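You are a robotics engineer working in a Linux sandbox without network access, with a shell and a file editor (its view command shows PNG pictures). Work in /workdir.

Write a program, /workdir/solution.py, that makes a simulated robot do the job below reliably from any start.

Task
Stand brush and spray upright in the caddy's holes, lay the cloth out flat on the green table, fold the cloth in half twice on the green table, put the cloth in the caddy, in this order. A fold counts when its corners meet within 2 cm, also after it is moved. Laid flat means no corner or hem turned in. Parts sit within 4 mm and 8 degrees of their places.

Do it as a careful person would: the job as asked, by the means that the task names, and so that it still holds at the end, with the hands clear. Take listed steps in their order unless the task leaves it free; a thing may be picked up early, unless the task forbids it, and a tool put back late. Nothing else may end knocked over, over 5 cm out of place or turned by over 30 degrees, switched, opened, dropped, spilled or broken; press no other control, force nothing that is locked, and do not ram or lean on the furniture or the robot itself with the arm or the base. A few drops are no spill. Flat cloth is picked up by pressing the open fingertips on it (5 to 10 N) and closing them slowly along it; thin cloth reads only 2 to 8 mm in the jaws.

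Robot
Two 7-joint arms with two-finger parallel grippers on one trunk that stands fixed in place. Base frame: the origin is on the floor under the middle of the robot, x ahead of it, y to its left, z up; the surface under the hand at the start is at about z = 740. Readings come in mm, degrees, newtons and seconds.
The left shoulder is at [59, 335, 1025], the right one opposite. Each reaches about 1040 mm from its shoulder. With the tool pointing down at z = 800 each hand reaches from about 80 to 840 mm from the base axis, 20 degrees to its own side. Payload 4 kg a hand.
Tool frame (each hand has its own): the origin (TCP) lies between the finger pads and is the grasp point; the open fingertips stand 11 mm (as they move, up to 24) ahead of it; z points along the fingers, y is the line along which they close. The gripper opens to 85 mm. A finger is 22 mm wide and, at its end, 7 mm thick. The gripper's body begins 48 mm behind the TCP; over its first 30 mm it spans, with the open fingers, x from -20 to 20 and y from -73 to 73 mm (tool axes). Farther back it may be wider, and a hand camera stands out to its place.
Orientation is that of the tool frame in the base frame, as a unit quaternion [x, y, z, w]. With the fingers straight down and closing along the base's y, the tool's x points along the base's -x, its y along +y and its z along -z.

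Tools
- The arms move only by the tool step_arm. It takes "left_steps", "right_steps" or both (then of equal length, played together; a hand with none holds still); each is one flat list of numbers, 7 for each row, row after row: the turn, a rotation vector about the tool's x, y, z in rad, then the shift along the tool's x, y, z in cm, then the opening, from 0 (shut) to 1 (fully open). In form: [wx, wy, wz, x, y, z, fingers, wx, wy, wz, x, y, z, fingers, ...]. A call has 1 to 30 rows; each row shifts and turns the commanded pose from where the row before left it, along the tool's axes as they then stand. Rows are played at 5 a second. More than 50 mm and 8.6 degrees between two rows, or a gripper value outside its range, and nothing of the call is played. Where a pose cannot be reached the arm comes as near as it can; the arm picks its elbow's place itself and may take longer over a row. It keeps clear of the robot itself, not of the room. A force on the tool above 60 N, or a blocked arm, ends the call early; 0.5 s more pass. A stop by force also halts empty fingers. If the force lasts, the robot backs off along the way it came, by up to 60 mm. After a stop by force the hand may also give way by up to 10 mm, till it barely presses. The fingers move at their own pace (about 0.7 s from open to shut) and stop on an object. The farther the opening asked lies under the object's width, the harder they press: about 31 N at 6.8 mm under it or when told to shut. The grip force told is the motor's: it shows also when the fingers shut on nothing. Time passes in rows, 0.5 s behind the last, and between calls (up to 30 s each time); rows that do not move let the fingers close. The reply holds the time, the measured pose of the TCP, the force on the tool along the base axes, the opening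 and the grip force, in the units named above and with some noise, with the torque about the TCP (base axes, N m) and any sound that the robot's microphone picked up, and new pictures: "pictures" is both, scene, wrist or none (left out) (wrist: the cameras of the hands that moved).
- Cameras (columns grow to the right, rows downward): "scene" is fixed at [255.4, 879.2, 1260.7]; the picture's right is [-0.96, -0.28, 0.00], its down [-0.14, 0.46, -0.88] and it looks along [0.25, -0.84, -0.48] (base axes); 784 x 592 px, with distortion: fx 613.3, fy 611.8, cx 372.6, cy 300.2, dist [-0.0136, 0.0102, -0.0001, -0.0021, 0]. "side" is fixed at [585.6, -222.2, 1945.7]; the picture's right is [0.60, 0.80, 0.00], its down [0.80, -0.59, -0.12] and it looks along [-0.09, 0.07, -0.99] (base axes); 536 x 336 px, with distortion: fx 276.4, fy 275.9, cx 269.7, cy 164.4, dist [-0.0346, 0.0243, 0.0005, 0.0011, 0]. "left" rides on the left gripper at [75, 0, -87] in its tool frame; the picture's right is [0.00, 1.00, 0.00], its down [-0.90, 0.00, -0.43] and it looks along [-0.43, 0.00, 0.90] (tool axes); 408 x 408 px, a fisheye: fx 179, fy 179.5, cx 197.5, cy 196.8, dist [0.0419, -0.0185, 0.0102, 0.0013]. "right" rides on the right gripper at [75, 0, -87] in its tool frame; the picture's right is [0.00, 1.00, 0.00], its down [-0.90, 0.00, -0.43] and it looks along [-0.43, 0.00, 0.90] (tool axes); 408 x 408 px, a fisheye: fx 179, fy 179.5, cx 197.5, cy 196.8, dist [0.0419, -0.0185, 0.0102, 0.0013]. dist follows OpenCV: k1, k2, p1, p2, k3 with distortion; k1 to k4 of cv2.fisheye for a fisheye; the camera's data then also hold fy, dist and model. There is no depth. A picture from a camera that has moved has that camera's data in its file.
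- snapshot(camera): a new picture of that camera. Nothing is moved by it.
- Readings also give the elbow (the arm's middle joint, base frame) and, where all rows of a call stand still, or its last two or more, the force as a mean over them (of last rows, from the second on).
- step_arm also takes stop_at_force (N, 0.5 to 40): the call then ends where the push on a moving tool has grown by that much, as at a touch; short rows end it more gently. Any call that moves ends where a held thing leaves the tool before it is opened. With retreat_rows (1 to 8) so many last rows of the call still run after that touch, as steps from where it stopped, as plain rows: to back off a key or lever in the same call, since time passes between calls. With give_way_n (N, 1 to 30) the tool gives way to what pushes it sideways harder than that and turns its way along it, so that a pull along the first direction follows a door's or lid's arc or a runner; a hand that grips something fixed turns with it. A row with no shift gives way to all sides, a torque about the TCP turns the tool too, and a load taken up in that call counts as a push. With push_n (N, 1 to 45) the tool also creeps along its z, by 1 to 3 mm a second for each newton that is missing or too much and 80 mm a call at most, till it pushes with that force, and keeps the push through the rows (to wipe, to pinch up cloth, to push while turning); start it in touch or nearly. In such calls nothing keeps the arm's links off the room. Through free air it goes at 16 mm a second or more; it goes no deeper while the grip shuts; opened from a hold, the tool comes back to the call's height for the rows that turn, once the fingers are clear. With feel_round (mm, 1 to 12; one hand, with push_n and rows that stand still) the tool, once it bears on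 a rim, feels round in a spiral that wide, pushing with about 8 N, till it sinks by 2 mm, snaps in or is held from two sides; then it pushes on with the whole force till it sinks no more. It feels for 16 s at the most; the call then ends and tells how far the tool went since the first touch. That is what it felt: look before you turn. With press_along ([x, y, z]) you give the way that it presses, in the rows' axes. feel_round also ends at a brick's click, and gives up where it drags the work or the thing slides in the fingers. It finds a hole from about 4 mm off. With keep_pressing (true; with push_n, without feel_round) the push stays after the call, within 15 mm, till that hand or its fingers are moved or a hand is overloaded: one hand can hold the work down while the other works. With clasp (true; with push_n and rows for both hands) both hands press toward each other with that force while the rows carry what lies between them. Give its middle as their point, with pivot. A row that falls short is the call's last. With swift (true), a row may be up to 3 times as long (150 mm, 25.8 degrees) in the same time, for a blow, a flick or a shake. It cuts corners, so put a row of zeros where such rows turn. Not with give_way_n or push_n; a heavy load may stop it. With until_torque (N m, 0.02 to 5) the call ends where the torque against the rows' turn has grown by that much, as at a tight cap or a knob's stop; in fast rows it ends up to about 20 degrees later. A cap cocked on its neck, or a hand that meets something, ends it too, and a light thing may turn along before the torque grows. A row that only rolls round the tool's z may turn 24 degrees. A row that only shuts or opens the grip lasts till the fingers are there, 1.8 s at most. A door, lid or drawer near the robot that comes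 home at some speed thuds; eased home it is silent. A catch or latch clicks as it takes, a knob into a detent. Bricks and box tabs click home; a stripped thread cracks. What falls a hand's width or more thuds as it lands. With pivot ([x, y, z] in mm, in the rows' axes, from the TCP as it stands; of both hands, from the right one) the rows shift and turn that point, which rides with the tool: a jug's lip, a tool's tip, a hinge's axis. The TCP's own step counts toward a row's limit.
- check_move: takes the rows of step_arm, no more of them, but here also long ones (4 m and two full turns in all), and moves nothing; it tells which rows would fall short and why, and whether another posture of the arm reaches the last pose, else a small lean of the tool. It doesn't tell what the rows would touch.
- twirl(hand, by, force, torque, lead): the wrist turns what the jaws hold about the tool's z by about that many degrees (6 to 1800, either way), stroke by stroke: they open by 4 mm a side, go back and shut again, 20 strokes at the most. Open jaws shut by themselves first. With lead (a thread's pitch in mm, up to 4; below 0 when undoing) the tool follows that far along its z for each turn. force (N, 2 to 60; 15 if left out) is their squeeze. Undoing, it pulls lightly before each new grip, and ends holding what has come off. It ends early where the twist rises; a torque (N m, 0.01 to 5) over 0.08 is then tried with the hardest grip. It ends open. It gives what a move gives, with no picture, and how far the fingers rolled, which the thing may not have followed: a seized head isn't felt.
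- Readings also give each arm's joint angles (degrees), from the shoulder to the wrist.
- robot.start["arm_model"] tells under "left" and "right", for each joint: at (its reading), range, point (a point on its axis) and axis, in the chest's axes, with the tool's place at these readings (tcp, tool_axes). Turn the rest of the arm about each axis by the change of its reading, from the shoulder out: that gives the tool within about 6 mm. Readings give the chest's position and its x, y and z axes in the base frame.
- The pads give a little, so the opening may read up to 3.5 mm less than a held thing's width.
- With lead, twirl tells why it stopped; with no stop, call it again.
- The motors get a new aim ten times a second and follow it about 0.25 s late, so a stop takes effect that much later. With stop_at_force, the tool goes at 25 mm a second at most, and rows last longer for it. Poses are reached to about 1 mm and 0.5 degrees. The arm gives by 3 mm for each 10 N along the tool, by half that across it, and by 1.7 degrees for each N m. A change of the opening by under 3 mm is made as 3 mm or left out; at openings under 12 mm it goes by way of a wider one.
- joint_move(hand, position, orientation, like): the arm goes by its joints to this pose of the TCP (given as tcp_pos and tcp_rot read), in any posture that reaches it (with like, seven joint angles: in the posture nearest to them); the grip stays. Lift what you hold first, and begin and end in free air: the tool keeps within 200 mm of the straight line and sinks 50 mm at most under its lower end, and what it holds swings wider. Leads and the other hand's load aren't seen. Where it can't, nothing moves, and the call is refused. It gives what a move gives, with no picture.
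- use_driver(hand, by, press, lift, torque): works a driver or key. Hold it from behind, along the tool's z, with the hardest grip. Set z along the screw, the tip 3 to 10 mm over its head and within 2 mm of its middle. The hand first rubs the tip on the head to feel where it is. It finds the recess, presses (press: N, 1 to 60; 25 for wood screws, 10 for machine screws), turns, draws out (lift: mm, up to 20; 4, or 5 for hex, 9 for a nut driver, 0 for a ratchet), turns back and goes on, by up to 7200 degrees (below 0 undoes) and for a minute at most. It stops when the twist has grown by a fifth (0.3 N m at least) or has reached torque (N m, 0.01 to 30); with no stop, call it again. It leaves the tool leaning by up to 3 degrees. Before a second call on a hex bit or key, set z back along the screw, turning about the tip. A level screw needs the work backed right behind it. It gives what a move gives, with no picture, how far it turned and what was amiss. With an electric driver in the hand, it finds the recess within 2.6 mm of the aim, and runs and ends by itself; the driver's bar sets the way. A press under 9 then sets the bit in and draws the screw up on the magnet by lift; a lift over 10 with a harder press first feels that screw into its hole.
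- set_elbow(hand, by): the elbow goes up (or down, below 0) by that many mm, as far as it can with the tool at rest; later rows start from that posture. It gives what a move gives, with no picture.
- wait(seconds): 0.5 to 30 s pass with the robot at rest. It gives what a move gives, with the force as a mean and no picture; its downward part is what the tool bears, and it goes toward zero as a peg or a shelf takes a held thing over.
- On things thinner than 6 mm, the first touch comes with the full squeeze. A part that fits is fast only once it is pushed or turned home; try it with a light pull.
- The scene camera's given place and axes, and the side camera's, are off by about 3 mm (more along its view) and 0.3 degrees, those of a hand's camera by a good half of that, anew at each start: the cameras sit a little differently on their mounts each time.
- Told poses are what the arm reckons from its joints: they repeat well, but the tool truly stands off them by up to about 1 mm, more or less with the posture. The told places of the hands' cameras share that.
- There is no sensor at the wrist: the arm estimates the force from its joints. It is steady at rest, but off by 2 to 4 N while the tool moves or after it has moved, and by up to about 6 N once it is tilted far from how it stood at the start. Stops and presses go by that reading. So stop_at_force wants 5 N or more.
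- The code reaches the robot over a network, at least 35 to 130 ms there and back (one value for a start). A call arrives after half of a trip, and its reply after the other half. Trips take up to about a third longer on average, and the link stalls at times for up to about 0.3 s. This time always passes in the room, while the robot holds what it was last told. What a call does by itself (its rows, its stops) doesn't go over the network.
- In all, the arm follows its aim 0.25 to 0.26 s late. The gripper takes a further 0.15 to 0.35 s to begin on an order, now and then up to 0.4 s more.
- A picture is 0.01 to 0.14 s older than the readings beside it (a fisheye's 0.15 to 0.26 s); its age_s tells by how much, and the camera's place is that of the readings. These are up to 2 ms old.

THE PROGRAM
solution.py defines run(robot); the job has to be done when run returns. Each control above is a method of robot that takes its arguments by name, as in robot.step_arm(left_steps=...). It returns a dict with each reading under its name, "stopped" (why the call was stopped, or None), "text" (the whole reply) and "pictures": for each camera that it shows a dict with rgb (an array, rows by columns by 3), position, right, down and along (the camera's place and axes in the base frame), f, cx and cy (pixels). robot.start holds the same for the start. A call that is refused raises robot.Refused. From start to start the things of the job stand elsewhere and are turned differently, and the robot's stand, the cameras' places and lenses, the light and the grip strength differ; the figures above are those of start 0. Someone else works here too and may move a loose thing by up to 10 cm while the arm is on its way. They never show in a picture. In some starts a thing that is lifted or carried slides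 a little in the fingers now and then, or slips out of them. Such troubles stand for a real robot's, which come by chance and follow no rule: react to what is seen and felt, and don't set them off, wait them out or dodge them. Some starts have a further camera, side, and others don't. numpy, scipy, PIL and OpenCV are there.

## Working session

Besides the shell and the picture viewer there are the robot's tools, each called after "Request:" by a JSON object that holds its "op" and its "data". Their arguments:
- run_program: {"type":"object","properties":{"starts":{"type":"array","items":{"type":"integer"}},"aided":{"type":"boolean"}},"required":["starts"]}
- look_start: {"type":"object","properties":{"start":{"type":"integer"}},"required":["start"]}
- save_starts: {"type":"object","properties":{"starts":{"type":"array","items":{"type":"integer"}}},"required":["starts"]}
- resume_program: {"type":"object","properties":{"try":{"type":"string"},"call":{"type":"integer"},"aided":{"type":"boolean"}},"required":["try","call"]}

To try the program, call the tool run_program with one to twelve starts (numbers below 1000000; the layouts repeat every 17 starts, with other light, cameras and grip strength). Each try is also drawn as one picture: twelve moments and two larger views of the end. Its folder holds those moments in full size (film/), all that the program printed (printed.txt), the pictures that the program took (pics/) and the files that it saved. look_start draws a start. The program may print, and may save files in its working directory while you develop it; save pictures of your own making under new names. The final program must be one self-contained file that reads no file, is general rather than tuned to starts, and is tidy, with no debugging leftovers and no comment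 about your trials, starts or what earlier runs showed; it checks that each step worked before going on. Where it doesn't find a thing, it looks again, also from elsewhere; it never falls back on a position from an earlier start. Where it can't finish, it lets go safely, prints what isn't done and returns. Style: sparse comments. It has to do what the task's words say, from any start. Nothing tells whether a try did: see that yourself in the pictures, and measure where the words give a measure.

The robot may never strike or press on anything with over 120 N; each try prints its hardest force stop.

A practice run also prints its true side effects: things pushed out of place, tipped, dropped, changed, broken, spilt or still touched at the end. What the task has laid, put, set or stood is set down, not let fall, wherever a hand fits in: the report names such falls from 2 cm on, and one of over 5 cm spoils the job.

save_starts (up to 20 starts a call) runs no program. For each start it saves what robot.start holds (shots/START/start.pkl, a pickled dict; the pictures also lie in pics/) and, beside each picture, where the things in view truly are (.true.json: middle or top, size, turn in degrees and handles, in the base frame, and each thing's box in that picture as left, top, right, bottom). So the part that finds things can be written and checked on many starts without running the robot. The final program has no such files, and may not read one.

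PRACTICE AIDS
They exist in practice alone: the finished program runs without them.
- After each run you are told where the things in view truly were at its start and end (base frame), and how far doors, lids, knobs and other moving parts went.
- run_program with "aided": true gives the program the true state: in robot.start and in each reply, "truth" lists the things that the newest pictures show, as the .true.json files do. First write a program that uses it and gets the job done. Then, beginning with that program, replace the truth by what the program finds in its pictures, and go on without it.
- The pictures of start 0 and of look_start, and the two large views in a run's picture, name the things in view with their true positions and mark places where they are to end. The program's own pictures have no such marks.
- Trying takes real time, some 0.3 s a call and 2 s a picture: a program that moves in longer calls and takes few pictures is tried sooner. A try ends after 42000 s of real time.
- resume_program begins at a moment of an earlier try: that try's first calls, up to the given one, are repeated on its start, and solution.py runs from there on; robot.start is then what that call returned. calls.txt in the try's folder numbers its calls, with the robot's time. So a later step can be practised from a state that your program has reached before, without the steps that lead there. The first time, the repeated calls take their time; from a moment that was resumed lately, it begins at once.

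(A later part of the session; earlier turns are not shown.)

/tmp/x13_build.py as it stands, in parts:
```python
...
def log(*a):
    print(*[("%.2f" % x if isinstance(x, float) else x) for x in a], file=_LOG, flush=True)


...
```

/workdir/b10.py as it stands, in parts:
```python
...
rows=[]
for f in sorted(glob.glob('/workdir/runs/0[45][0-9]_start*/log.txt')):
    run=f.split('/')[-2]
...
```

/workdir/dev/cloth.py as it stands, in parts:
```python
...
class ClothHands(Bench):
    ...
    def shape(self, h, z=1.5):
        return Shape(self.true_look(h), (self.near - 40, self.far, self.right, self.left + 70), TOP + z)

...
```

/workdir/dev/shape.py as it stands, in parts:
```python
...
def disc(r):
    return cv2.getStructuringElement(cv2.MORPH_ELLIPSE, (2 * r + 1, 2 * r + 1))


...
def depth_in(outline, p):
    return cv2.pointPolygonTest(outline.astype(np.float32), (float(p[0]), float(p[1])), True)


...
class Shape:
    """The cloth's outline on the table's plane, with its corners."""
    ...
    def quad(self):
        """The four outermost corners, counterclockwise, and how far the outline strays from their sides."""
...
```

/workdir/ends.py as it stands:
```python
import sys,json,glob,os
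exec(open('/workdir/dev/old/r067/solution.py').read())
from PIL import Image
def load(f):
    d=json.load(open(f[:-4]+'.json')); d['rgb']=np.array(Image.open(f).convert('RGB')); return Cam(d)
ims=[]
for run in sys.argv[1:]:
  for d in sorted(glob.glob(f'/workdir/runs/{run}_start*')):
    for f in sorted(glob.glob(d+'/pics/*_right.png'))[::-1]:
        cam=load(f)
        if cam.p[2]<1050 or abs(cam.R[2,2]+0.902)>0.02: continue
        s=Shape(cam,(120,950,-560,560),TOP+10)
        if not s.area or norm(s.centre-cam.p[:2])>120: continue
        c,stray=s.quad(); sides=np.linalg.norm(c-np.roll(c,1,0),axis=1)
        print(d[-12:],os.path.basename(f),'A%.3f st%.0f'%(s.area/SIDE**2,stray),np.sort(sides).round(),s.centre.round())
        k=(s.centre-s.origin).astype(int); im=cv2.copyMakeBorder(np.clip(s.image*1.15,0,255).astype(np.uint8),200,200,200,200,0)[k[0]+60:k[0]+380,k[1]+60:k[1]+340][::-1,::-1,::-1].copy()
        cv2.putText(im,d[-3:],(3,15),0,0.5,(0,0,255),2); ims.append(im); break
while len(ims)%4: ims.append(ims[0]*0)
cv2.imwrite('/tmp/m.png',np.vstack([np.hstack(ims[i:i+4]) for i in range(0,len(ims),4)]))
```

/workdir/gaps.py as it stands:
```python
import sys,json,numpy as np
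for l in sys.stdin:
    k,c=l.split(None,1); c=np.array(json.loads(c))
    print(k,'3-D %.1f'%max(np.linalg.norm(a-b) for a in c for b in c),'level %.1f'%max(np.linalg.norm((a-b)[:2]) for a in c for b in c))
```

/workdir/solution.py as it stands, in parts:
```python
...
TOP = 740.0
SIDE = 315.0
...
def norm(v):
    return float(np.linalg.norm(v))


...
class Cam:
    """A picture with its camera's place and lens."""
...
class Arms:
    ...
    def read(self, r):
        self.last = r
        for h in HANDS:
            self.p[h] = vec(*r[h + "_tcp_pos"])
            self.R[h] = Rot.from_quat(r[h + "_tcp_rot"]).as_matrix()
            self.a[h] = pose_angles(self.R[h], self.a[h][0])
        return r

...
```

Request:
{"op": "run_program", "data": {"starts": [177,178,179,180,181,182,183,184,185,186,187,188]}}

```text
start 177: the program ran to its end; ended at 289 s after 149 calls; force stops 0; side effects: none; picture: runs/073_start177/film.png
truly, at the start (base frame, mm): dusting brush middle [721.0, -318.0, 797.0], turned 94.0 degrees; screen spray middle [683.0, -422.0, 796.0], turned 70.0 degrees; cloth middle [488.0, 274.0, 758.0], its own corners [[577.0, 211.0, 741.0], [493.0, 225.0, 741.0], [390.0, 319.0, 741.0], [562.0, 260.0, 741.0]], 18% lying open; green table top [585.0, -40.0, 740.0], turned -90.0 degrees; caddy top [395.0, -330.0, 744.0], turned -90.0 degrees; fake review tile middle [475.0, -829.0, 789.0], turned -90.0 degrees; spam tile middle [550.0, -798.0, 811.0], turned -90.0 degrees; complaint tile middle [550.0, -860.0, 811.0], turned -90.0 degrees; spam tile middle [475.0, -891.0, 789.0], turned -90.0 degrees; fake review tile middle [550.0, -922.0, 811.0], turned -90.0 degrees; complaint tile middle [475.0, -953.0, 789.0], turned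 -90.0 degrees; spam tile middle [550.0, -984.0, 811.0], turned -90.0 degrees; caddy middle [420.0, -330.0, 757.0], turned -90.0 degrees
truly, at the end (base frame, mm): dusting brush middle [529.0, -290.0, 801.0], turned 94.0 degrees; screen spray middle [529.0, -369.0, 800.0], turned 70.0 degrees; cloth middle [391.0, -321.0, 748.0], its own corners [[318.0, -244.0, 752.0], [321.0, -245.0, 750.0], [316.0, -245.0, 749.0], [321.0, -243.0, 746.0]], 26% lying open; green table top [585.0, -40.0, 740.0], turned -90.0 degrees; caddy top [396.0, -330.0, 744.0], turned -90.0 degrees; caddy middle [421.0, -330.0, 757.0], turned -90.0 degrees

start 178: the program ran to its end; ended at 437 s after 204 calls; force stops 0; side effects: none; picture: runs/073_start178/film.png
truly, at the start (base frame, mm): dusting brush middle [641.0, -310.0, 797.0], turned 104.0 degrees; screen spray middle [573.0, -242.0, 796.0], turned 64.0 degrees; cloth middle [437.0, 295.0, 757.0], its own corners [[518.0, 209.0, 742.0], [454.0, 243.0, 741.0], [328.0, 385.0, 741.0], [485.0, 253.0, 759.0]], 22% lying open; green table top [535.0, -40.0, 740.0], turned -90.0 degrees; caddy top [345.0, -330.0, 744.0], turned -90.0 degrees; spam tile middle [500.0, -798.0, 811.0], turned -90.0 degrees; fake review tile middle [425.0, -829.0, 789.0], turned -90.0 degrees; caddy middle [370.0, -330.0, 757.0], turned -90.0 degrees; complaint tile middle [500.0, -860.0, 811.0], turned -90.0 degrees; spam tile middle [425.0, -891.0, 789.0], turned -90.0 degrees
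truly, at the end (base frame, mm): dusting brush middle [478.0, -290.0, 801.0], turned 104.0 degrees; screen spray middle [478.0, -370.0, 800.0], turned 84.0 degrees; cloth middle [340.0, -321.0, 748.0], its own corners [[269.0, -240.0, 749.0], [277.0, -247.0, 752.0], [268.0, -239.0, 746.0], [271.0, -239.0, 749.0]], 26% lying open; green table top [535.0, -40.0, 740.0], turned -90.0 degrees; caddy top [345.0, -330.0, 744.0], turned -90.0 degrees; caddy middle [370.0, -330.0, 757.0], turned -90.0 degrees

start 179: the program ran to its end; ended at 429 s after 198 calls; force stops 0; side effects: none; picture: runs/073_start179/film.png
truly, at the start (base frame, mm): dusting brush middle [641.0, -180.0, 797.0], turned 11.0 degrees; screen spray middle [553.0, -385.0, 796.0], turned 91.0 degrees; cloth middle [441.0, 186.0, 758.0], its own corners [[492.0, 69.0, 743.0], [455.0, 155.0, 741.0], [356.0, 226.0, 745.0], [345.0, 202.0, 741.0]], 22% lying open; green table top [535.0, -40.0, 740.0], turned -90.0 degrees; caddy top [345.0, -330.0, 744.0], turned -90.0 degrees; caddy middle [370.0, -330.0, 757.0], turned -90.0 degrees
truly, at the end (base frame, mm): dusting brush middle [478.0, -290.0, 801.0], turned 12.0 degrees; screen spray middle [477.0, -370.0, 800.0], turned 95.0 degrees; cloth middle [338.0, -327.0, 748.0], its own corners [[270.0, -247.0, 756.0], [273.0, -242.0, 753.0], [274.0, -243.0, 745.0], [276.0, -249.0, 757.0]], 26% lying open; green table top [535.0, -40.0, 740.0], turned -90.0 degrees; caddy top [345.0, -330.0, 744.0], turned -90.0 degrees; caddy middle [370.0, -330.0, 757.0], turned -90.0 degrees

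start 180: the program ran to its end; ended at 340 s after 154 calls; force stops 0; side effects: none; picture: runs/073_start180/film.png
truly, at the start (base frame, mm): dusting brush middle [632.0, -329.0, 797.0], turned -90.0 degrees; screen spray middle [585.0, -254.0, 796.0], turned 87.0 degrees; cloth middle [387.0, 200.0, 759.0], its own corners [[480.0, 146.0, 742.0], [399.0, 171.0, 741.0], [281.0, 215.0, 741.0], [454.0, 185.0, 768.0]], 19% lying open; green table top [535.0, -40.0, 740.0], turned -90.0 degrees; caddy top [345.0, -330.0, 744.0], turned -90.0 degrees; caddy middle [370.0, -330.0, 757.0], turned -90.0 degrees
truly, at the end (base frame, mm): dusting brush middle [478.0, -290.0, 801.0], turned -90.0 degrees; screen spray middle [477.0, -371.0, 800.0], turned 107.0 degrees; cloth middle [345.0, -322.0, 748.0], its own corners [[276.0, -244.0, 754.0], [274.0, -244.0, 745.0], [270.0, -243.0, 746.0], [270.0, -244.0, 749.0]], 26% lying open; green table top [535.0, -40.0, 740.0], turned -90.0 degrees; caddy top [345.0, -330.0, 744.0], turned -90.0 degrees; caddy middle [370.0, -330.0, 757.0], turned -90.0 degrees

start 181: the program ran to its end; ended at 635 s after 298 calls; force stops 0; side effects: none; picture: runs/073_start181/film.png
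truly, at the start (base frame, mm): dusting brush middle [723.0, -473.0, 797.0], turned -79.0 degrees; screen spray middle [576.0, -160.0, 796.0], turned 149.0 degrees; cloth middle [518.0, 238.0, 762.0], its own corners [[616.0, 194.0, 743.0], [528.0, 211.0, 741.0], [440.0, 223.0, 745.0], [588.0, 198.0, 758.0]], 19% lying open; green table top [635.0, -90.0, 740.0], turned -90.0 degrees; caddy top [445.0, -380.0, 744.0], turned -90.0 degrees; fake review tile middle [525.0, -879.0, 789.0], turned -90.0 degrees; spam tile middle [600.0, -848.0, 811.0], turned -90.0 degrees; spam tile middle [525.0, -941.0, 789.0], turned -90.0 degrees; complaint tile middle [600.0, -910.0, 811.0], turned -90.0 degrees; fake review tile middle [600.0, -972.0, 811.0], turned -90.0 degrees; complaint tile middle [525.0, -1003.0, 789.0], turned -90.0 degrees; caddy middle [470.0, -380.0, 757.0], turned -90.0 degrees
truly, at the end (base frame, mm): dusting brush middle [578.0, -339.0, 801.0], turned -79.0 degrees; screen spray middle [578.0, -420.0, 800.0], turned 146.0 degrees; cloth middle [443.0, -373.0, 748.0], its own corners [[375.0, -296.0, 761.0], [376.0, -294.0, 745.0], [371.0, -294.0, 746.0], [375.0, -293.0, 748.0]], 26% lying open; green table top [635.0, -90.0, 740.0], turned -90.0 degrees; caddy top [445.0, -380.0, 744.0], turned -90.0 degrees; caddy middle [470.0, -380.0, 757.0], turned -90.0 degrees

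start 182: the program ran to its end; ended at 378 s after 185 calls; force stops 0; side effects: none; picture: runs/073_start182/film.png
truly, at the start (base frame, mm): dusting brush middle [755.0, -209.0, 797.0], turned 45.0 degrees; screen spray middle [604.0, -255.0, 796.0], turned 133.0 degrees; cloth middle [339.0, 197.0, 759.0], its own corners [[433.0, 142.0, 741.0], [360.0, 154.0, 741.0], [239.0, 211.0, 745.0], [413.0, 182.0, 767.0]], 20% lying open; green table top [535.0, -40.0, 740.0], turned -90.0 degrees; caddy top [345.0, -330.0, 744.0], turned -90.0 degrees; spam tile middle [500.0, -798.0, 811.0], turned -90.0 degrees; fake review tile middle [425.0, -829.0, 789.0], turned -90.0 degrees; caddy middle [370.0, -330.0, 757.0], turned -90.0 degrees; complaint tile middle [500.0, -860.0, 811.0], turned -90.0 degrees; spam tile middle [425.0, -891.0, 789.0], turned -90.0 degrees
truly, at the end (base frame, mm): dusting brush middle [478.0, -291.0, 801.0], turned -5.0 degrees; screen spray middle [477.0, -369.0, 800.0], turned 133.0 degrees; cloth middle [343.0, -324.0, 752.0], its own corners [[277.0, -240.0, 746.0], [287.0, -243.0, 747.0], [282.0, -242.0, 745.0], [280.0, -245.0, 752.0]], 24% lying open; green table top [535.0, -40.0, 740.0], turned -90.0 degrees; caddy top [345.0, -330.0, 744.0], turned -90.0 degrees; caddy middle [370.0, -330.0, 757.0], turned -90.0 degrees

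start 183: the program ran to its end; ended at 433 s after 202 calls; force stops 0; side effects: none; picture: runs/073_start183/film.png
truly, at the start (base frame, mm): dusting brush middle [662.0, -247.0, 797.0], turned 139.0 degrees; screen spray middle [769.0, -431.0, 796.0], turned -50.0 degrees; cloth middle [489.0, 192.0, 760.0], its own corners [[577.0, 162.0, 741.0], [493.0, 193.0, 741.0], [431.0, 148.0, 741.0], [575.0, 160.0, 743.0]], 18% lying open; green table top [585.0, -90.0, 740.0], turned -90.0 degrees; caddy top [395.0, -380.0, 744.0], turned -90.0 degrees; caddy middle [420.0, -380.0, 757.0], turned -90.0 degrees; fake review tile middle [475.0, -879.0, 789.0], turned -90.0 degrees
truly, at the end (base frame, mm): dusting brush middle [528.0, -339.0, 801.0], turned 140.0 degrees; screen spray middle [528.0, -420.0, 800.0], turned 0.0 degrees; cloth middle [393.0, -372.0, 749.0], its own corners [[321.0, -295.0, 746.0], [317.0, -294.0, 751.0], [317.0, -299.0, 755.0], [325.0, -295.0, 745.0]], 25% lying open; green table top [585.0, -90.0, 740.0], turned -90.0 degrees; caddy top [395.0, -380.0, 744.0], turned -90.0 degrees; caddy middle [420.0, -380.0, 757.0], turned -90.0 degrees

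start 184: the program ran to its end; ended at 541 s after 261 calls; force stops 0; side effects: none; picture: runs/073_start184/film.png
truly, at the start (base frame, mm): dusting brush middle [618.0, -302.0, 797.0], turned -117.0 degrees; screen spray middle [629.0, -483.0, 796.0], turned 160.0 degrees; cloth middle [357.0, 169.0, 758.0], its own corners [[446.0, 123.0, 741.0], [355.0, 143.0, 741.0], [292.0, 143.0, 749.0], [425.0, 87.0, 741.0]], 21% lying open; green table top [535.0, -90.0, 740.0], turned -90.0 degrees; caddy top [345.0, -380.0, 744.0], turned -90.0 degrees; caddy middle [370.0, -380.0, 757.0], turned -90.0 degrees
truly, at the end (base frame, mm): dusting brush middle [478.0, -341.0, 801.0], turned -116.0 degrees; screen spray middle [478.0, -421.0, 800.0], turned 160.0 degrees; cloth middle [344.0, -375.0, 749.0], its own corners [[271.0, -292.0, 745.0], [273.0, -317.0, 755.0], [269.0, -297.0, 757.0], [272.0, -293.0, 749.0]], 26% lying open; green table top [535.0, -90.0, 740.0], turned -90.0 degrees; caddy top [345.0, -380.0, 744.0], turned -90.0 degrees; caddy middle [370.0, -380.0, 757.0], turned -90.0 degrees
truly, parts that move: door lever turns from 0 (shut) to 40 (open) degrees: -0 at the start, -0 to -0 on the way, -0 at the end

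start 185: the program ran to its end; ended at 334 s after 160 calls; force stops 0; side effects: none; picture: runs/073_start185/film.png
truly, at the start (base frame, mm): dusting brush middle [623.0, -337.0, 797.0], turned 111.0 degrees; screen spray middle [591.0, -193.0, 796.0], turned 148.0 degrees; cloth middle [383.0, 267.0, 760.0], its own corners [[466.0, 196.0, 741.0], [393.0, 217.0, 741.0], [302.0, 306.0, 741.0], [442.0, 239.0, 767.0]], 18% lying open; green table top [535.0, 10.0, 740.0], turned -90.0 degrees; caddy top [345.0, -280.0, 744.0], turned -90.0 degrees; spam tile middle [500.0, -748.0, 811.0], turned -90.0 degrees; fake review tile middle [425.0, -779.0, 789.0], turned -90.0 degrees; complaint tile middle [500.0, -810.0, 811.0], turned -90.0 degrees; spam tile middle [425.0, -841.0, 789.0], turned -90.0 degrees; caddy middle [370.0, -280.0, 757.0], turned -90.0 degrees; fake review tile middle [500.0, -872.0, 811.0], turned -90.0 degrees
truly, at the end (base frame, mm): dusting brush middle [477.0, -240.0, 801.0], turned 110.0 degrees; screen spray middle [477.0, -320.0, 800.0], turned 162.0 degrees; cloth middle [349.0, -277.0, 749.0], its own corners [[281.0, -195.0, 748.0], [314.0, -246.0, 748.0], [280.0, -197.0, 751.0], [285.0, -194.0, 745.0]], 26% lying open; green table top [535.0, 10.0, 740.0], turned -90.0 degrees; caddy top [345.0, -280.0, 744.0], turned -90.0 degrees; caddy middle [370.0, -280.0, 757.0], turned -90.0 degrees

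start 186: the program ran to its end; ended at 372 s after 174 calls; force stops 0; side effects: none; picture: runs/073_start186/film.png
truly, at the start (base frame, mm): dusting brush middle [644.0, -338.0, 797.0], turned 18.0 degrees; screen spray middle [710.0, -269.0, 796.0], turned -138.0 degrees; cloth middle [408.0, 136.0, 763.0], its own corners [[513.0, 99.0, 741.0], [435.0, 92.0, 742.0], [324.0, 124.0, 745.0], [481.0, 103.0, 762.0]], 19% lying open; green table top [585.0, -90.0, 740.0], turned -90.0 degrees; caddy top [395.0, -380.0, 744.0], turned -90.0 degrees; caddy middle [420.0, -380.0, 757.0], turned -90.0 degrees
truly, at the end (base frame, mm): dusting brush middle [528.0, -340.0, 801.0], turned 19.0 degrees; screen spray middle [528.0, -419.0, 800.0], turned -138.0 degrees; cloth middle [394.0, -377.0, 749.0], its own corners [[323.0, -296.0, 746.0], [330.0, -295.0, 748.0], [325.0, -298.0, 750.0], [327.0, -297.0, 745.0]], 26% lying open; green table top [585.0, -90.0, 740.0], turned -90.0 degrees; caddy top [395.0, -380.0, 744.0], turned -90.0 degrees; caddy middle [420.0, -380.0, 757.0], turned -90.0 degrees

start 187: the program ran to its end; ended at 401 s after 190 calls; force stops 0; side effects: none; picture: runs/073_start187/film.png
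truly, at the start (base frame, mm): dusting brush middle [624.0, -362.0, 797.0], turned -32.0 degrees; screen spray middle [603.0, -174.0, 796.0], turned -44.0 degrees; cloth middle [433.0, 192.0, 757.0], its own corners [[493.0, 80.0, 741.0], [447.0, 157.0, 741.0], [358.0, 249.0, 741.0], [337.0, 211.0, 741.0]], 23% lying open; green table top [535.0, -40.0, 740.0], turned -90.0 degrees; caddy top [345.0, -330.0, 744.0], turned -90.0 degrees; spam tile middle [500.0, -798.0, 811.0], turned -90.0 degrees; fake review tile middle [425.0, -829.0, 789.0], turned -90.0 degrees; caddy middle [370.0, -330.0, 757.0], turned -90.0 degrees; complaint tile middle [500.0, -860.0, 811.0], turned -90.0 degrees
truly, at the end (base frame, mm): dusting brush middle [478.0, -291.0, 801.0], turned -31.0 degrees; screen spray middle [478.0, -370.0, 800.0], turned -43.0 degrees; cloth middle [340.0, -320.0, 749.0], its own corners [[266.0, -240.0, 749.0], [269.0, -239.0, 745.0], [273.0, -243.0, 757.0], [273.0, -242.0, 754.0]], 26% lying open; green table top [535.0, -40.0, 740.0], turned -90.0 degrees; caddy top [345.0, -330.0, 744.0], turned -90.0 degrees; caddy middle [370.0, -330.0, 757.0], turned -90.0 degrees

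start 188: the program ran to its end; ended at 430 s after 201 calls; force stops 0; side effects: none; picture: runs/073_start188/film.png
truly, at the start (base frame, mm): dusting brush middle [650.0, -321.0, 797.0], turned 13.0 degrees; screen spray middle [537.0, -112.0, 796.0], turned 64.0 degrees; cloth middle [494.0, 245.0, 760.0], its own corners [[580.0, 186.0, 743.0], [504.0, 200.0, 741.0], [405.0, 323.0, 741.0], [544.0, 232.0, 783.0]], 16% lying open; green table top [585.0, 10.0, 740.0], turned -90.0 degrees; caddy top [395.0, -280.0, 744.0], turned -90.0 degrees; fake review tile middle [475.0, -779.0, 789.0], turned -90.0 degrees; spam tile middle [550.0, -748.0, 811.0], turned -90.0 degrees; complaint tile middle [550.0, -810.0, 811.0], turned -90.0 degrees; spam tile middle [475.0, -841.0, 789.0], turned -90.0 degrees; caddy middle [420.0, -280.0, 757.0], turned -90.0 degrees
truly, at the end (base frame, mm): dusting brush middle [527.0, -241.0, 801.0], turned 13.0 degrees; screen spray middle [528.0, -321.0, 800.0], turned 63.0 degrees; cloth middle [386.0, -273.0, 752.0], its own corners [[325.0, -192.0, 756.0], [327.0, -191.0, 755.0], [323.0, -187.0, 745.0], [332.0, -193.0, 759.0]], 24% lying open; green table top [585.0, 10.0, 740.0], turned -90.0 degrees; caddy top [395.0, -280.0, 744.0], turned -90.0 degrees; caddy middle [420.0, -280.0, 757.0], turned -90.0 degrees
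```

```bash
cd /workdir; python3 gaps.py <<'EOF'
177 [[318.0, -244.0, 752.0], [321.0, -245.0, 750.0], [316.0, -245.0, 749.0], [321.0, -243.0, 746.0]]
178 [[269.0, -240.0, 749.0], [277.0, -247.0, 752.0], [268.0, -239.0, 746.0], [271.0, -239.0, 749.0]]
179 [[270.0, -247.0, 756.0], [273.0, -242.0, 753.0], [274.0, -243.0, 745.0], [276.0, -249.0, 757.0]]
180 [[276.0, -244.0, 754.0], [274.0, -244.0, 745.0], [270.0, -243.0, 746.0], [270.0, -244.0, 749.0]]
181 [[375.0, -296.0, 761.0], [376.0, -294.0, 745.0], [371.0, -294.0, 746.0], [375.0, -293.0, 748.0]]
182 [[277.0, -240.0, 746.0], [287.0, -243.0, 747.0], [282.0, -242.0, 745.0], [280.0, -245.0, 752.0]]
183 [[321.0, -295.0, 746.0], [317.0, -294.0, 751.0], [317.0, -299.0, 755.0], [325.0, -295.0, 745.0]]
184 [[271.0, -292.0, 745.0], [273.0, -317.0, 755.0], [269.0, -297.0, 757.0], [272.0, -293.0, 749.0]]
185 [[281.0, -195.0, 748.0], [314.0, -246.0, 748.0], [280.0, -197.0, 751.0], [285.0, -194.0, 745.0]]
186 [[323.0, -296.0, 746.0], [330.0, -295.0, 748.0], [325.0, -298.0, 750.0], [327.0, -297.0, 745.0]]
187 [[266.0, -240.0, 749.0], [269.0, -239.0, 745.0], [273.0, -243.0, 757.0], [273.0, -242.0, 754.0]]
188 [[325.0, -192.0, 756.0], [327.0, -191.0, 755.0], [323.0, -187.0, 745.0], [332.0, -193.0, 759.0]]
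EOF
cat runs/073_start*/printed.txt; python3 ends.py 073; cp /tmp/m.png /tmp/ends.png; python3 plan.py 073_start184 190; cp /tmp/m.png /tmp/m184.png; python3 plan.py 073_start185 100; cp /tmp/m.png /tmp/m185.png
```

```text
177 3-D 6.8 level 5.4
178 3-D 13.5 level 12.0
179 3-D 13.6 level 7.6
180 3-D 10.0 level 6.1
181 3-D 16.2 level 5.0
182 3-D 10.5 level 10.4
183 3-D 13.4 level 8.9
184 3-D 27.0 level 25.1
185 3-D 60.7 level 60.7
186 3-D 7.3 level 7.1
187 3-D 13.3 level 7.6
188 3-D 17.7 level 10.8
073_start177 178_right.png A0.250 st2 [156. 157. 158. 161.] [ 396. -321.]
073_start178 241_right.png A0.245 st3 [154. 154. 156. 159.] [ 341. -322.]
073_start179 234_right.png A0.245 st7 [155. 157. 160. 161.] [ 340. -329.]
073_start180 186_right.png A0.247 st2 [153. 155. 159. 162.] [ 349. -322.]
073_start181 341_right.png A0.239 st3 [152. 153. 155. 158.] [ 447. -375.]
073_start182 220_right.png A0.225 st8 [122. 157. 157. 157.] [ 340. -324.]
073_start183 240_right.png A0.245 st3 [152. 155. 155. 162.] [ 394. -372.]
073_start184 301_right.png A0.245 st9 [150. 152. 156. 157.] [ 344. -373.]
073_start185 192_right.png A0.248 st3 [152. 156. 157. 162.] [ 351. -277.]
073_start186 207_right.png A0.246 st2 [153. 156. 157. 163.] [ 397. -378.]
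073_start187 226_right.png A0.240 st3 [151. 155. 158. 160.] [ 338. -323.]
073_start188 237_right.png A0.232 st4 [141. 146. 159. 163.] [ 386. -273.]
203 A0.805 st7 sk7 [306. 264. 309. 249.] [455.  -2.]
211 A0.936 st8 sk10 [307. 309. 308. 294.] [434.   1.]
218 A0.949 st7 sk7 [308. 312. 309. 296.] [431.   3.]
221 A0.949 st7 sk6 [307. 309. 309. 296.] [430.   1.]
226 A0.949 st7 sk7 [307. 311. 309. 297.] [431.   3.]
233 A0.965 st5 sk7 [309. 313. 309. 302.] [427.   4.]
254 A0.493 st6 sk6 [317. 155. 313. 150.] [359.   2.]
265 A0.498 st6 sk5 [315. 156. 318. 154.] [428. 216.]
276 A0.253 st3 sk3 [155. 158. 156. 159.] [422. 130.]
286 A0.254 st4 sk2 [160. 157. 161. 153.] [442. 297.]
298 A0.254 st8 sk4 [155. 158. 160. 153.] [ 344. -372.]
299 A0.253 st9 sk4 [154. 158. 159. 153.] [ 344. -372.]
300 A0.254 st9 sk4 [154. 157. 159. 153.] [ 344. -373.]
301 A0.253 st9 sk3 [154. 158. 159. 153.] [ 344. -372.]
104 A0.957 st10 sk13 [310. 303. 313. 312.] [416.  45.]
107 A0.959 st10 sk13 [312. 303. 313. 313.] [412.  42.]
112 A0.957 st9 sk11 [310. 303. 313. 313.] [416.  46.]
120 A0.973 st5 sk6 [311. 313. 312. 311.] [419.  43.]
141 A0.498 st5 sk4 [321. 157. 315. 155.] [360.  44.]
152 A0.502 st6 sk8 [320. 157. 319. 155.] [431. 312.]
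163 A0.257 st6 sk8 [157. 161. 161. 163.] [428. 225.]
174 A0.260 st6 sk11 [162. 163. 167. 155.] [445. 392.]
189 A0.256 st3 sk1 [159. 159. 165. 154.] [ 351. -277.]
190 A0.257 st3 sk1 [159. 160. 165. 155.] [ 351. -277.]
191 A0.255 st3 sk1 [159. 159. 165. 154.] [ 351. -277.]
192 A0.256 st3 sk1 [159. 160. 165. 155.] [ 351. -277.]
```

View /tmp/m184.png

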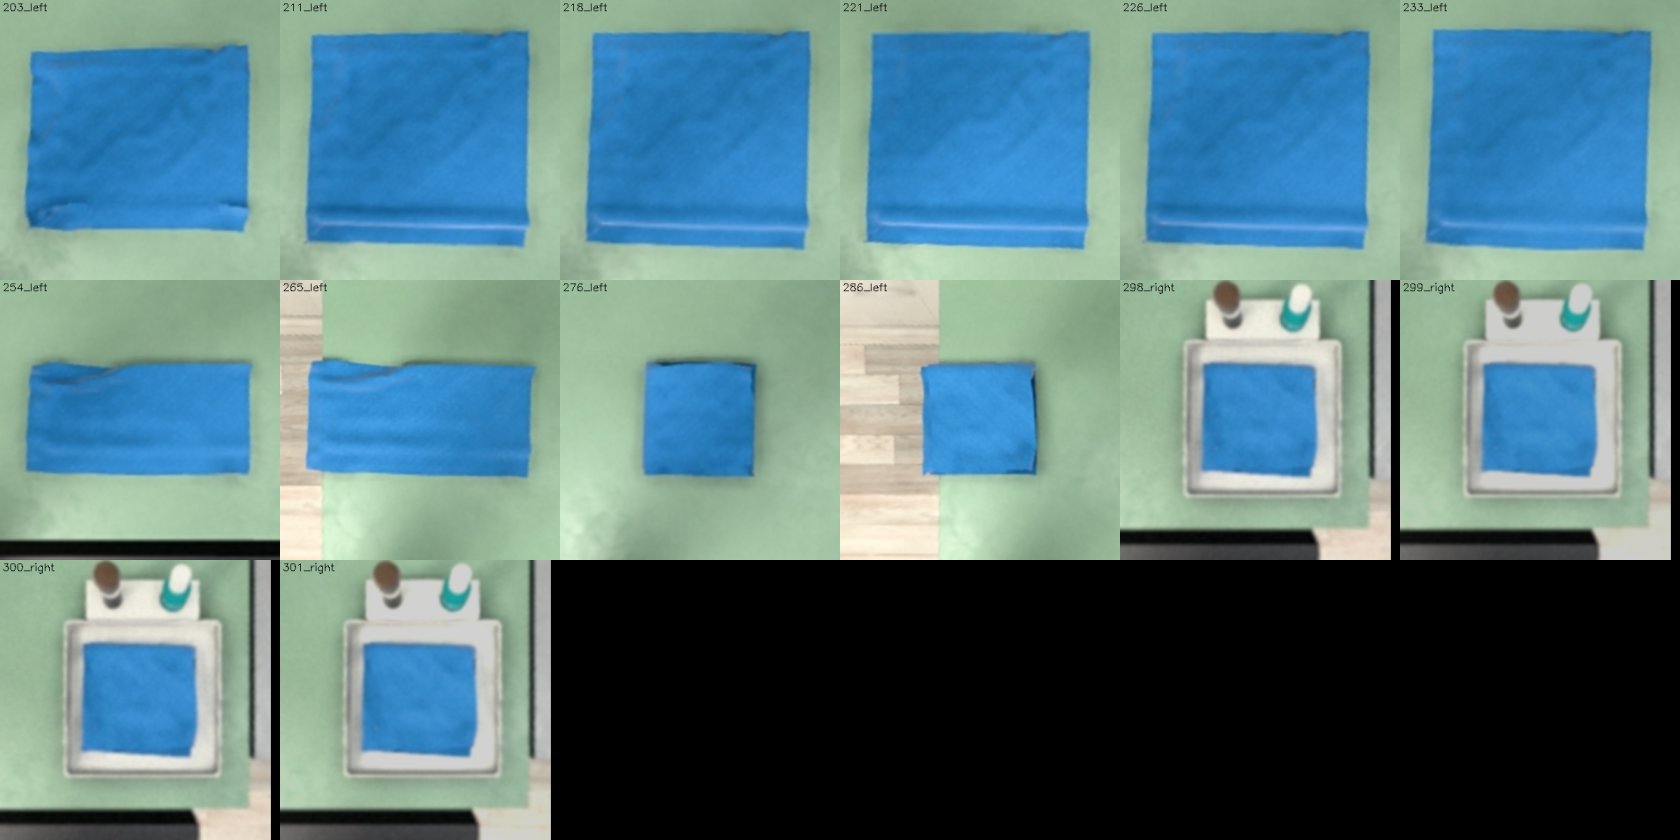

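View /tmp/m185.png

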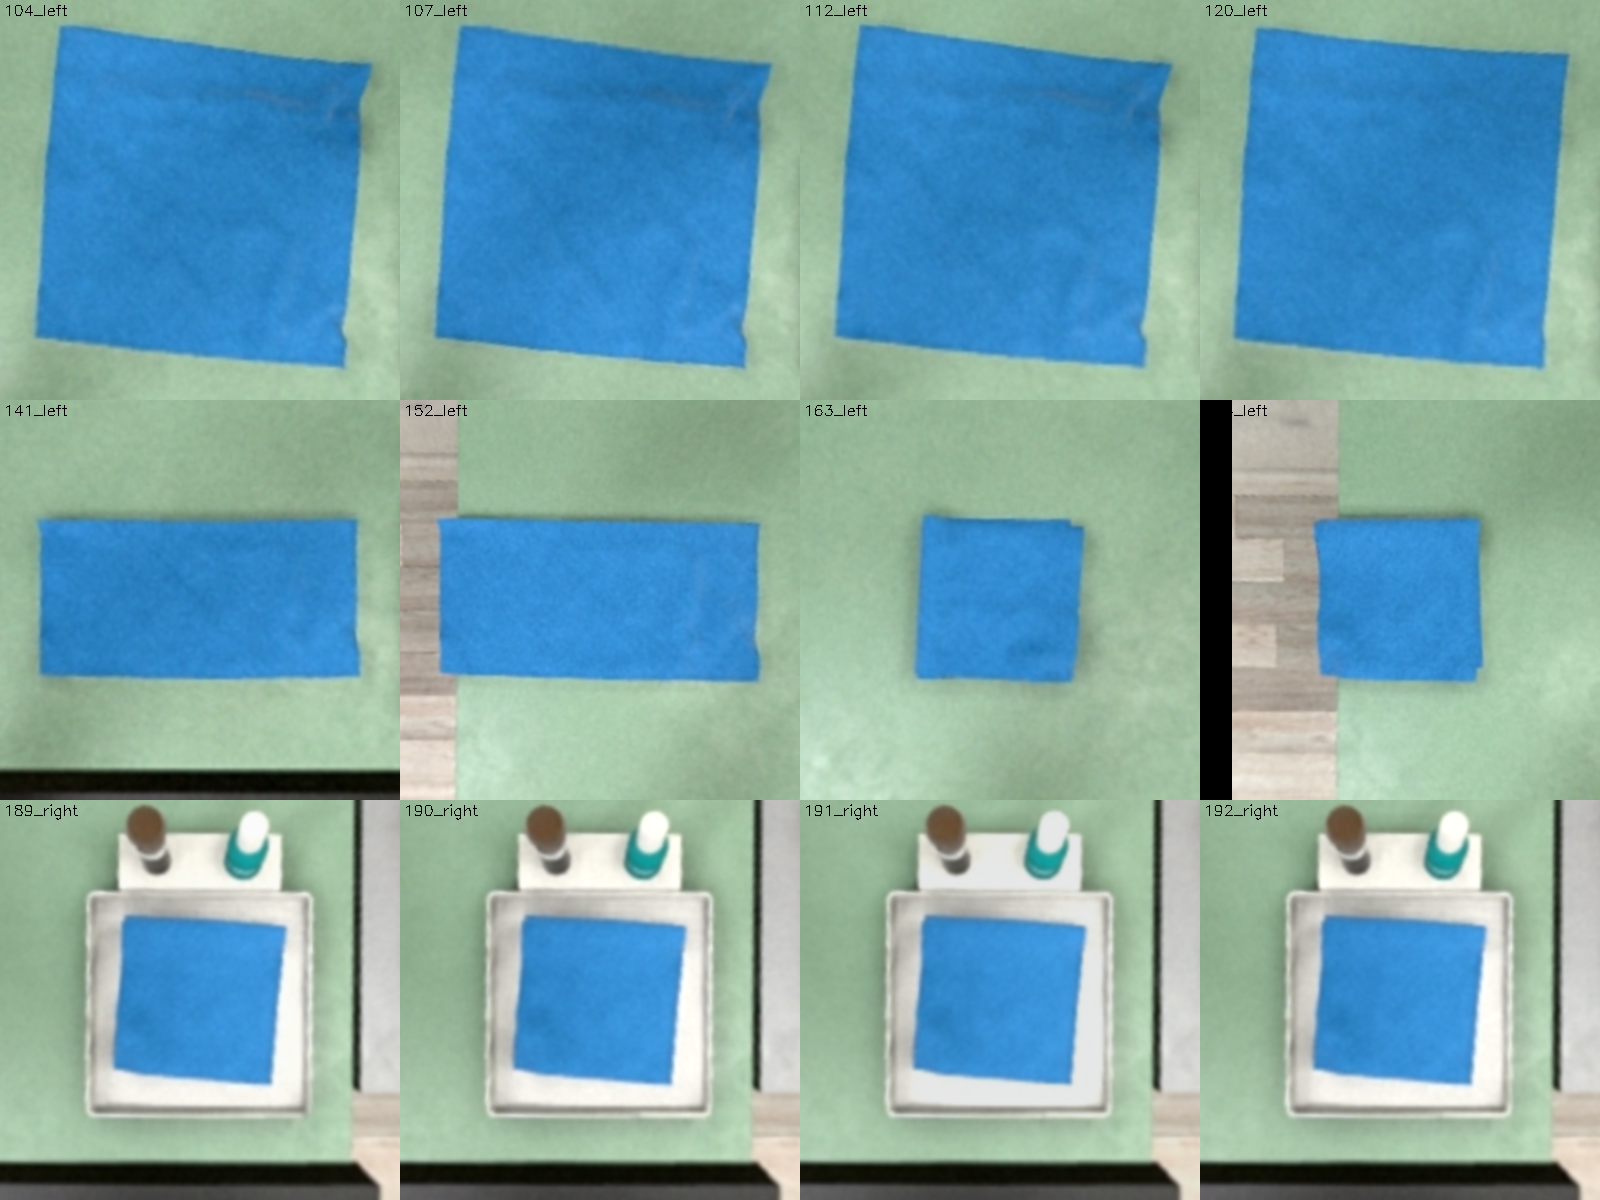

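```bash
cd /workdir; sed -n 1,75p dev/shape.py; cat > pleat.py <<'EOF'
import sys,json,glob,os,re,pickle
exec(open('/workdir/dev/old/r073/solution.py').read())
from PIL import Image
from multiprocessing import Pool
def load(f):
    d=json.load(open(f[:-4]+'.json')); d['rgb']=np.array(Image.open(f).convert('RGB')); return Cam(d)
def one(d):
    out={}
    for f in sorted(glob.glob(d+'/pics/*_left.png'))[::-1][:16]:
        j=json.load(open(f[:-4]+'.json'))
        if j['position'][2]<1130 or abs(j['along'][2]+0.902)>0.02 and abs(j['along'][2]+1)>0.02: continue
        cam=load(f); s=Shape(cam,(120,950,-560,560),TOP+3)
        if not s.area or not s.whole or norm(s.centre-cam.p[:2])>190 or s.centre[1]<-200: continue
        c,stray=s.quad(); sides=np.sort(np.linalg.norm(c-np.roll(c,1,0),axis=1)); A=s.area/SIDE**2
        kind='H' if 0.44<A<0.54 and sides[1]<170 and sides[2]>290 else 'Q' if A<0.29 and sides[0]>135 and sides[3]<175 else None
        if kind and kind not in out: out[kind]=f
        if 'H' in out: break
    return d,out
if __name__=='__main__':
    ds=[d for r in ('049','050','051','062','063','067','073') for d in sorted(glob.glob(f'/workdir/runs/{r}_start*'))]
    with Pool(2) as p: res=dict(p.map(one,ds))
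    pickle.dump(res,open('/tmp/hq.pkl','wb')); print(len(res),sum('H' in v for v in res.values()),sum('Q' in v for v in res.values()))
EOF
time timeout 400 python3 pleat.py
```

```text
# ---------------------------------------------------------------- seeing the cloth

def plan_grid(box, z, res):
    X, Y = np.meshgrid(np.arange(box[0], box[1], res), np.arange(box[2], box[3], res), indexing="ij")
    return np.stack([X, Y, np.full(X.shape, z)], -1)


def plan_view(cam, box, z, res=1.0):
    uv = cam.project(plan_grid(box, z, res)).astype(np.float32)
    return cv2.remap(cam.rgb, uv[..., 0], uv[..., 1], cv2.INTER_LINEAR)


def blueness(f):
    s = f.sum(-1) + 30
    return np.minimum((f[..., 2] - f[..., 1]) / s, (f[..., 2] - f[..., 0]) / s - 0.04)


def disc(r):
    return cv2.getStructuringElement(cv2.MORPH_ELLIPSE, (2 * r + 1, 2 * r + 1))


def fit_line(q):
    m = q.mean(0)
    d = np.linalg.eigh(np.cov((q - m).T))[1][:, 1]
    return m, d * (1 if d @ (q[-1] - q[0]) >= 0 else -1)


def cross_lines(a, b):
    return a[0] + a[1] * np.linalg.solve(np.array([a[1], -b[1]]).T, b[0] - a[0])[0]


def depth_in(outline, p):
    return cv2.pointPolygonTest(outline.astype(np.float32), (float(p[0]), float(p[1])), True)


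class Corner:
    """A bend of an outline; its worth tells how much it looks like one of the cloth's own corners."""

    def __init__(self, c, seen, i):
        n = len(c)
        self.sides, self.runs, lines = [], [], []
        for sg in (1, -1):
            q = c[(i + sg * np.arange(5, min(310, n // 2))) % n]
            k = 12
            while k + 4 <= len(q):
                m, d = fit_line(q[:k + 4])
                if np.abs((q[:k + 4] - m) @ perp(d)).max() > 1.3 + k / 60:
                    break
                k += 4
            lines.append(fit_line(q[:min(k, 45)]))
            self.sides.append(lines[-1][1])
            self.runs.append(k + 5)
        self.angle = math.degrees(math.acos(np.clip(self.sides[0] @ self.sides[1], -1, 1)))
        self.tip, self.blunt = c[i], 8.0
        if 25 < self.angle < 150:
            x = cross_lines(*lines)
            self.blunt = float(np.linalg.norm(c[(i + np.arange(-8, 9)) % n] - x, axis=1).min())
            if self.blunt < 7:
                self.tip = x
        self.inward = unit(perp(self.sides[0]) - perp(self.sides[1]) + self.sides[0] + self.sides[1])
        self.seen = bool(seen[(i + np.arange(-25, 26)) % n].all())
        self.worth = (math.exp(-((self.angle - 89) / 16) ** 2) * min(1, min(self.runs) / 55) ** 1.5
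                      * (0.7 + 0.3 * min(1, max(self.runs) / 80)) / (1 + (self.blunt / 5.5) ** 4) * self.seen)


class Shape:
    """The cloth's outline on the table's plane, with its corners."""

    def __init__(self, cam, box, z):
        self.origin = vec(box[0], box[2])
        self.image = cv2.GaussianBlur(plan_view(cam, box, z), (0, 0), 1.0)
        blue = (blueness(self.image) > 0.048) & (self.image[..., 2] > 52)
        mask = cv2.morphologyEx(blue.astype(np.uint8), cv2.MORPH_CLOSE, disc(1))
84 81 80
real	0m22.530s
user	0m38.940s
sys	0m4.323s
```

```bash
cd /workdir; sed -n 75,135p dev/shape.py; cat > pleat2.py <<'EOF'
import pickle,re
exec(open('/workdir/pleat.py').read().split("def one")[0])
res=pickle.load(open('/tmp/hq.pkl','rb'))
G=dict(zip(range(153,189),[16.3,9.8,12.9,12.6,17.9,17.9,17.7,13.7,14,13.1,20.3,16.1, 10.4,7,5.7,11.2,11.2,8.5,15.3,7.7,14.8,9.4,13.2,14.6, 6.8,13.5,13.6,10,16.2,10.5,13.4,27,60.7,7.3,13.3,17.7]))
rows=[]
for d,o in res.items():
    if 'H' not in o or 'Q' not in o: continue
    n=int(d.split('start')[1]); gap=G.get(n)
    if gap is None:
        m=re.findall(r'stage\? [^\n]*gaps \[([^\]]*)\]',open(d+'/log.txt').read()); gap=float(m[-1].split()[-1])
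    s=Shape(load(o['H']),(120,950,-560,560),TOP+3); c,stray=s.quad()
    mask=np.zeros(s.image.shape[:2],np.uint8); cv2.fillPoly(mask,[np.round((s.c-s.origin)[:,::-1]).astype(np.int32)],1)
    inner=cv2.erode(mask,disc(4))>0
    b=s.image[...,2]; b=b/np.median(b[inner])
    bh=cv2.morphologyEx(np.where(inner,b,0).astype(np.float32),cv2.MORPH_BLACKHAT,disc(8))*inner
    hull=cv2.convexHull(s.c.astype(np.float32))[:,0]; notch=max(depth_in(hull,p) for p in s.c[::2])
    skew=abs(norm(c[0]-c[2])-norm(c[1]-c[3])); sides=np.sort(np.linalg.norm(c-np.roll(c,1,0),axis=1))
    rows.append((float(np.sort(bh[inner])[-150]),notch,n,gap,skew,stray,s.area/SIDE**2,sides[0],o['H']))
rows.sort(reverse=True)
for r in rows[:22]: print('dark %.3f notch %.1f start %d gap %.0f skew %.1f stray %.1f A %.3f short %.0f'%r[:8])
print('others over 19:'); 
for r in rows[22:]:
    if r[3]>19: print('dark %.3f notch %.1f start %d gap %.0f skew %.1f stray %.1f A %.3f short %.0f'%r[:8])
print(len(rows),np.median([r[0] for r in rows]))
ims=[]
for r in rows[:12]:
    s=Shape(load(r[8]),(120,950,-560,560),TOP+3); k=(s.centre-s.origin).astype(int)
    im=cv2.copyMakeBorder(np.clip(s.image*1.15,0,255).astype(np.uint8),200,200,200,200,0)[k[0]+90:k[0]+310,k[1]:k[1]+400][::-1,::-1,::-1].copy()
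    cv2.putText(im,'%d gap %.0f dark %.2f'%(r[2],r[3],r[0]),(3,18),0,0.6,(0,0,255),2); ims.append(im)
cv2.imwrite('/tmp/m.png',np.vstack([np.hstack(ims[i:i+3]) for i in range(0,12,3)]))
EOF
timeout 300 python3 pleat2.py
```

```text
        mask = cv2.morphologyEx(blue.astype(np.uint8), cv2.MORPH_CLOSE, disc(1))
        found = cv2.findContours(mask, cv2.RETR_EXTERNAL, cv2.CHAIN_APPROX_NONE)[0]
        best = max(found, key=cv2.contourArea, default=None)
        self.area = 0.0 if best is None else cv2.contourArea(best)
        self.corners, self.whole = [], False
        if self.area < 600:
            self.area = 0.0
            return
        self.mask = cv2.drawContours(np.zeros_like(mask), [best], -1, 1, -1)
        c = best[:, 0, ::-1].astype(float)
        if np.sum(c[:, 0] * np.roll(c[:, 1], -1) - c[:, 1] * np.roll(c[:, 0], -1)) < 0:
            c = c[::-1]
        c = sum(np.roll(c, k, 0) for k in (-1, 0, 1)) / 3
        c = np.r_[c, c[:1]]
        s = np.r_[0, np.cumsum(np.linalg.norm(np.diff(c, axis=0), axis=1))]
        c = np.stack([np.interp(np.arange(0, s[-1]), s, c[:, k]) for k in (0, 1)], -1)
        light = self.image.sum(-1)
        hidden = (light < 0.3 * np.median(light[light > 90])) & (cv2.dilate(self.mask, disc(2)) == 0)
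        hidden = cv2.morphologyEx(hidden.astype(np.uint8), cv2.MORPH_OPEN, disc(4))
        hidden[[0, -1]] = hidden[:, [0, -1]] = 1
        hidden = cv2.dilate(hidden, disc(9))
        seen = hidden[tuple(np.round(c).astype(int).T)] == 0
        self.whole = bool(seen.all())
        self.c = c = c + self.origin
        self.centre = np.argwhere(self.mask).mean(0) + self.origin
        a, b = np.roll(c, -12, 0) - c, np.roll(c, 12, 0) - c
        inner = np.degrees(np.arctan2(a[:, 0] * b[:, 1] - a[:, 1] * b[:, 0], (a * b).sum(1))) % 360
        least = np.min([np.roll(inner, k) for k in range(-9, 10)], 0)
        self.corners = [Corner(c, seen, i) for i in np.flatnonzero((inner == least) & (inner < 145))]

    def covers(self, pts):
        k = np.round(np.asarray(pts) - self.origin).astype(int).reshape(-1, 2)
        inside = ((k >= 0) & (k < self.mask.shape)).all(1)
        return np.where(inside, self.mask[tuple(np.clip(k, 0, np.array(self.mask.shape) - 1).T)], 0)

    def footing(self, xy, yaw, width):
        """The smaller share of a fingertip that would stand on cloth."""
        d = toward(yaw)
        along = np.arange(-10, 11, 2.0)[:, None] * d
        return min(self.covers(xy + along + perp(d) * s * (width / 2 + 3.5)).mean() for s in (1, -1))

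    def rim(self, xy, inward):
        """Where a line through a point near the outline enters the cloth."""
        line = xy + np.arange(-20, 25, 0.5)[:, None] * inward
        return line[np.argmax(self.covers(line))]

    def beyond(self, earlier, around):
        """The area near a place that lies outside an earlier outline."""
        if not self.area:
            return math.inf
        outside = np.argwhere(self.mask > cv2.dilate(earlier.mask, disc(11))) + self.origin
        return int((np.linalg.norm(outside - around, axis=1) < 190).sum())

    def outreach(self, earlier, out):
        """How much farther out a corner lies than in an earlier outline, measured against the hems beside it."""
        tip = earlier.c[np.argmax(earlier.c @ out)]
        hems = [p for p in earlier.c if 30 < norm(p - tip) < 120]
        return (self.c @ out).max() - tip @ out - math.sqrt(2) * np.percentile([depth_in(self.c, p) for p in hems], 25)

    def box(self):
        """The corners of the smallest box round it, counterclockwise."""
dark 0.151 notch 3.0 start 156 gap 13 skew 0.2 stray 2.9 A 0.496 short 153
dark 0.140 notch 3.0 start 143 gap 19 skew 2.6 stray 3.6 A 0.492 short 154
dark 0.134 notch 2.6 start 175 gap 13 skew 5.3 stray 2.9 A 0.492 short 151
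dark 0.133 notch 8.7 start 184 gap 27 skew 6.1 stray 5.8 A 0.493 short 150
dark 0.117 notch 3.1 start 144 gap 11 skew 3.2 stray 4.2 A 0.493 short 154
dark 0.107 notch 5.4 start 158 gap 18 skew 3.0 stray 6.4 A 0.488 short 152
dark 0.105 notch 3.0 start 179 gap 14 skew 1.7 stray 3.3 A 0.499 short 156
dark 0.100 notch 2.1 start 149 gap 11 skew 2.0 stray 2.1 A 0.489 short 154
dark 0.099 notch 2.7 start 127 gap 13 skew 4.7 stray 2.4 A 0.497 short 156
dark 0.084 notch 2.7 start 176 gap 15 skew 1.8 stray 4.9 A 0.495 short 151
dark 0.084 notch 3.1 start 130 gap 8 skew 1.7 stray 2.4 A 0.488 short 154
dark 0.082 notch 3.4 start 126 gap 18 skew 0.3 stray 4.1 A 0.495 short 152
dark 0.081 notch 1.5 start 123 gap 16 skew 1.9 stray 1.7 A 0.490 short 153
dark 0.077 notch 2.7 start 146 gap 13 skew 0.1 stray 2.9 A 0.494 short 156
dark 0.076 notch 1.6 start 173 gap 15 skew 1.4 stray 1.9 A 0.492 short 153
dark 0.076 notch 3.2 start 117 gap 23 skew 1.3 stray 3.2 A 0.504 short 157
dark 0.072 notch 12.1 start 152 gap 26 skew 10.5 stray 8.7 A 0.477 short 145
dark 0.070 notch 4.5 start 161 gap 14 skew 1.1 stray 5.7 A 0.484 short 153
dark 0.070 notch 2.5 start 139 gap 13 skew 6.5 stray 6.4 A 0.490 short 144
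dark 0.067 notch 4.0 start 171 gap 15 skew 0.8 stray 6.6 A 0.474 short 139
dark 0.066 notch 3.1 start 138 gap 13 skew 3.9 stray 3.5 A 0.490 short 154
dark 0.062 notch 3.1 start 178 gap 14 skew 2.7 stray 4.3 A 0.491 short 153
others over 19:
dark 0.051 notch 4.4 start 185 gap 61 skew 3.8 stray 5.1 A 0.498 short 155
dark 0.046 notch 2.0 start 163 gap 20 skew 3.0 stray 4.0 A 0.480 short 151
dark 0.045 notch 3.1 start 119 gap 20 skew 2.3 stray 3.0 A 0.498 short 154
dark 0.045 notch 3.9 start 124 gap 23 skew 3.3 stray 4.8 A 0.491 short 155
dark 0.039 notch 4.6 start 141 gap 24 skew 10.1 stray 4.3 A 0.484 short 153
dark 0.027 notch 2.2 start 115 gap 20 skew 2.3 stray 2.5 A 0.498 short 157
80 0.050848186016082764
```

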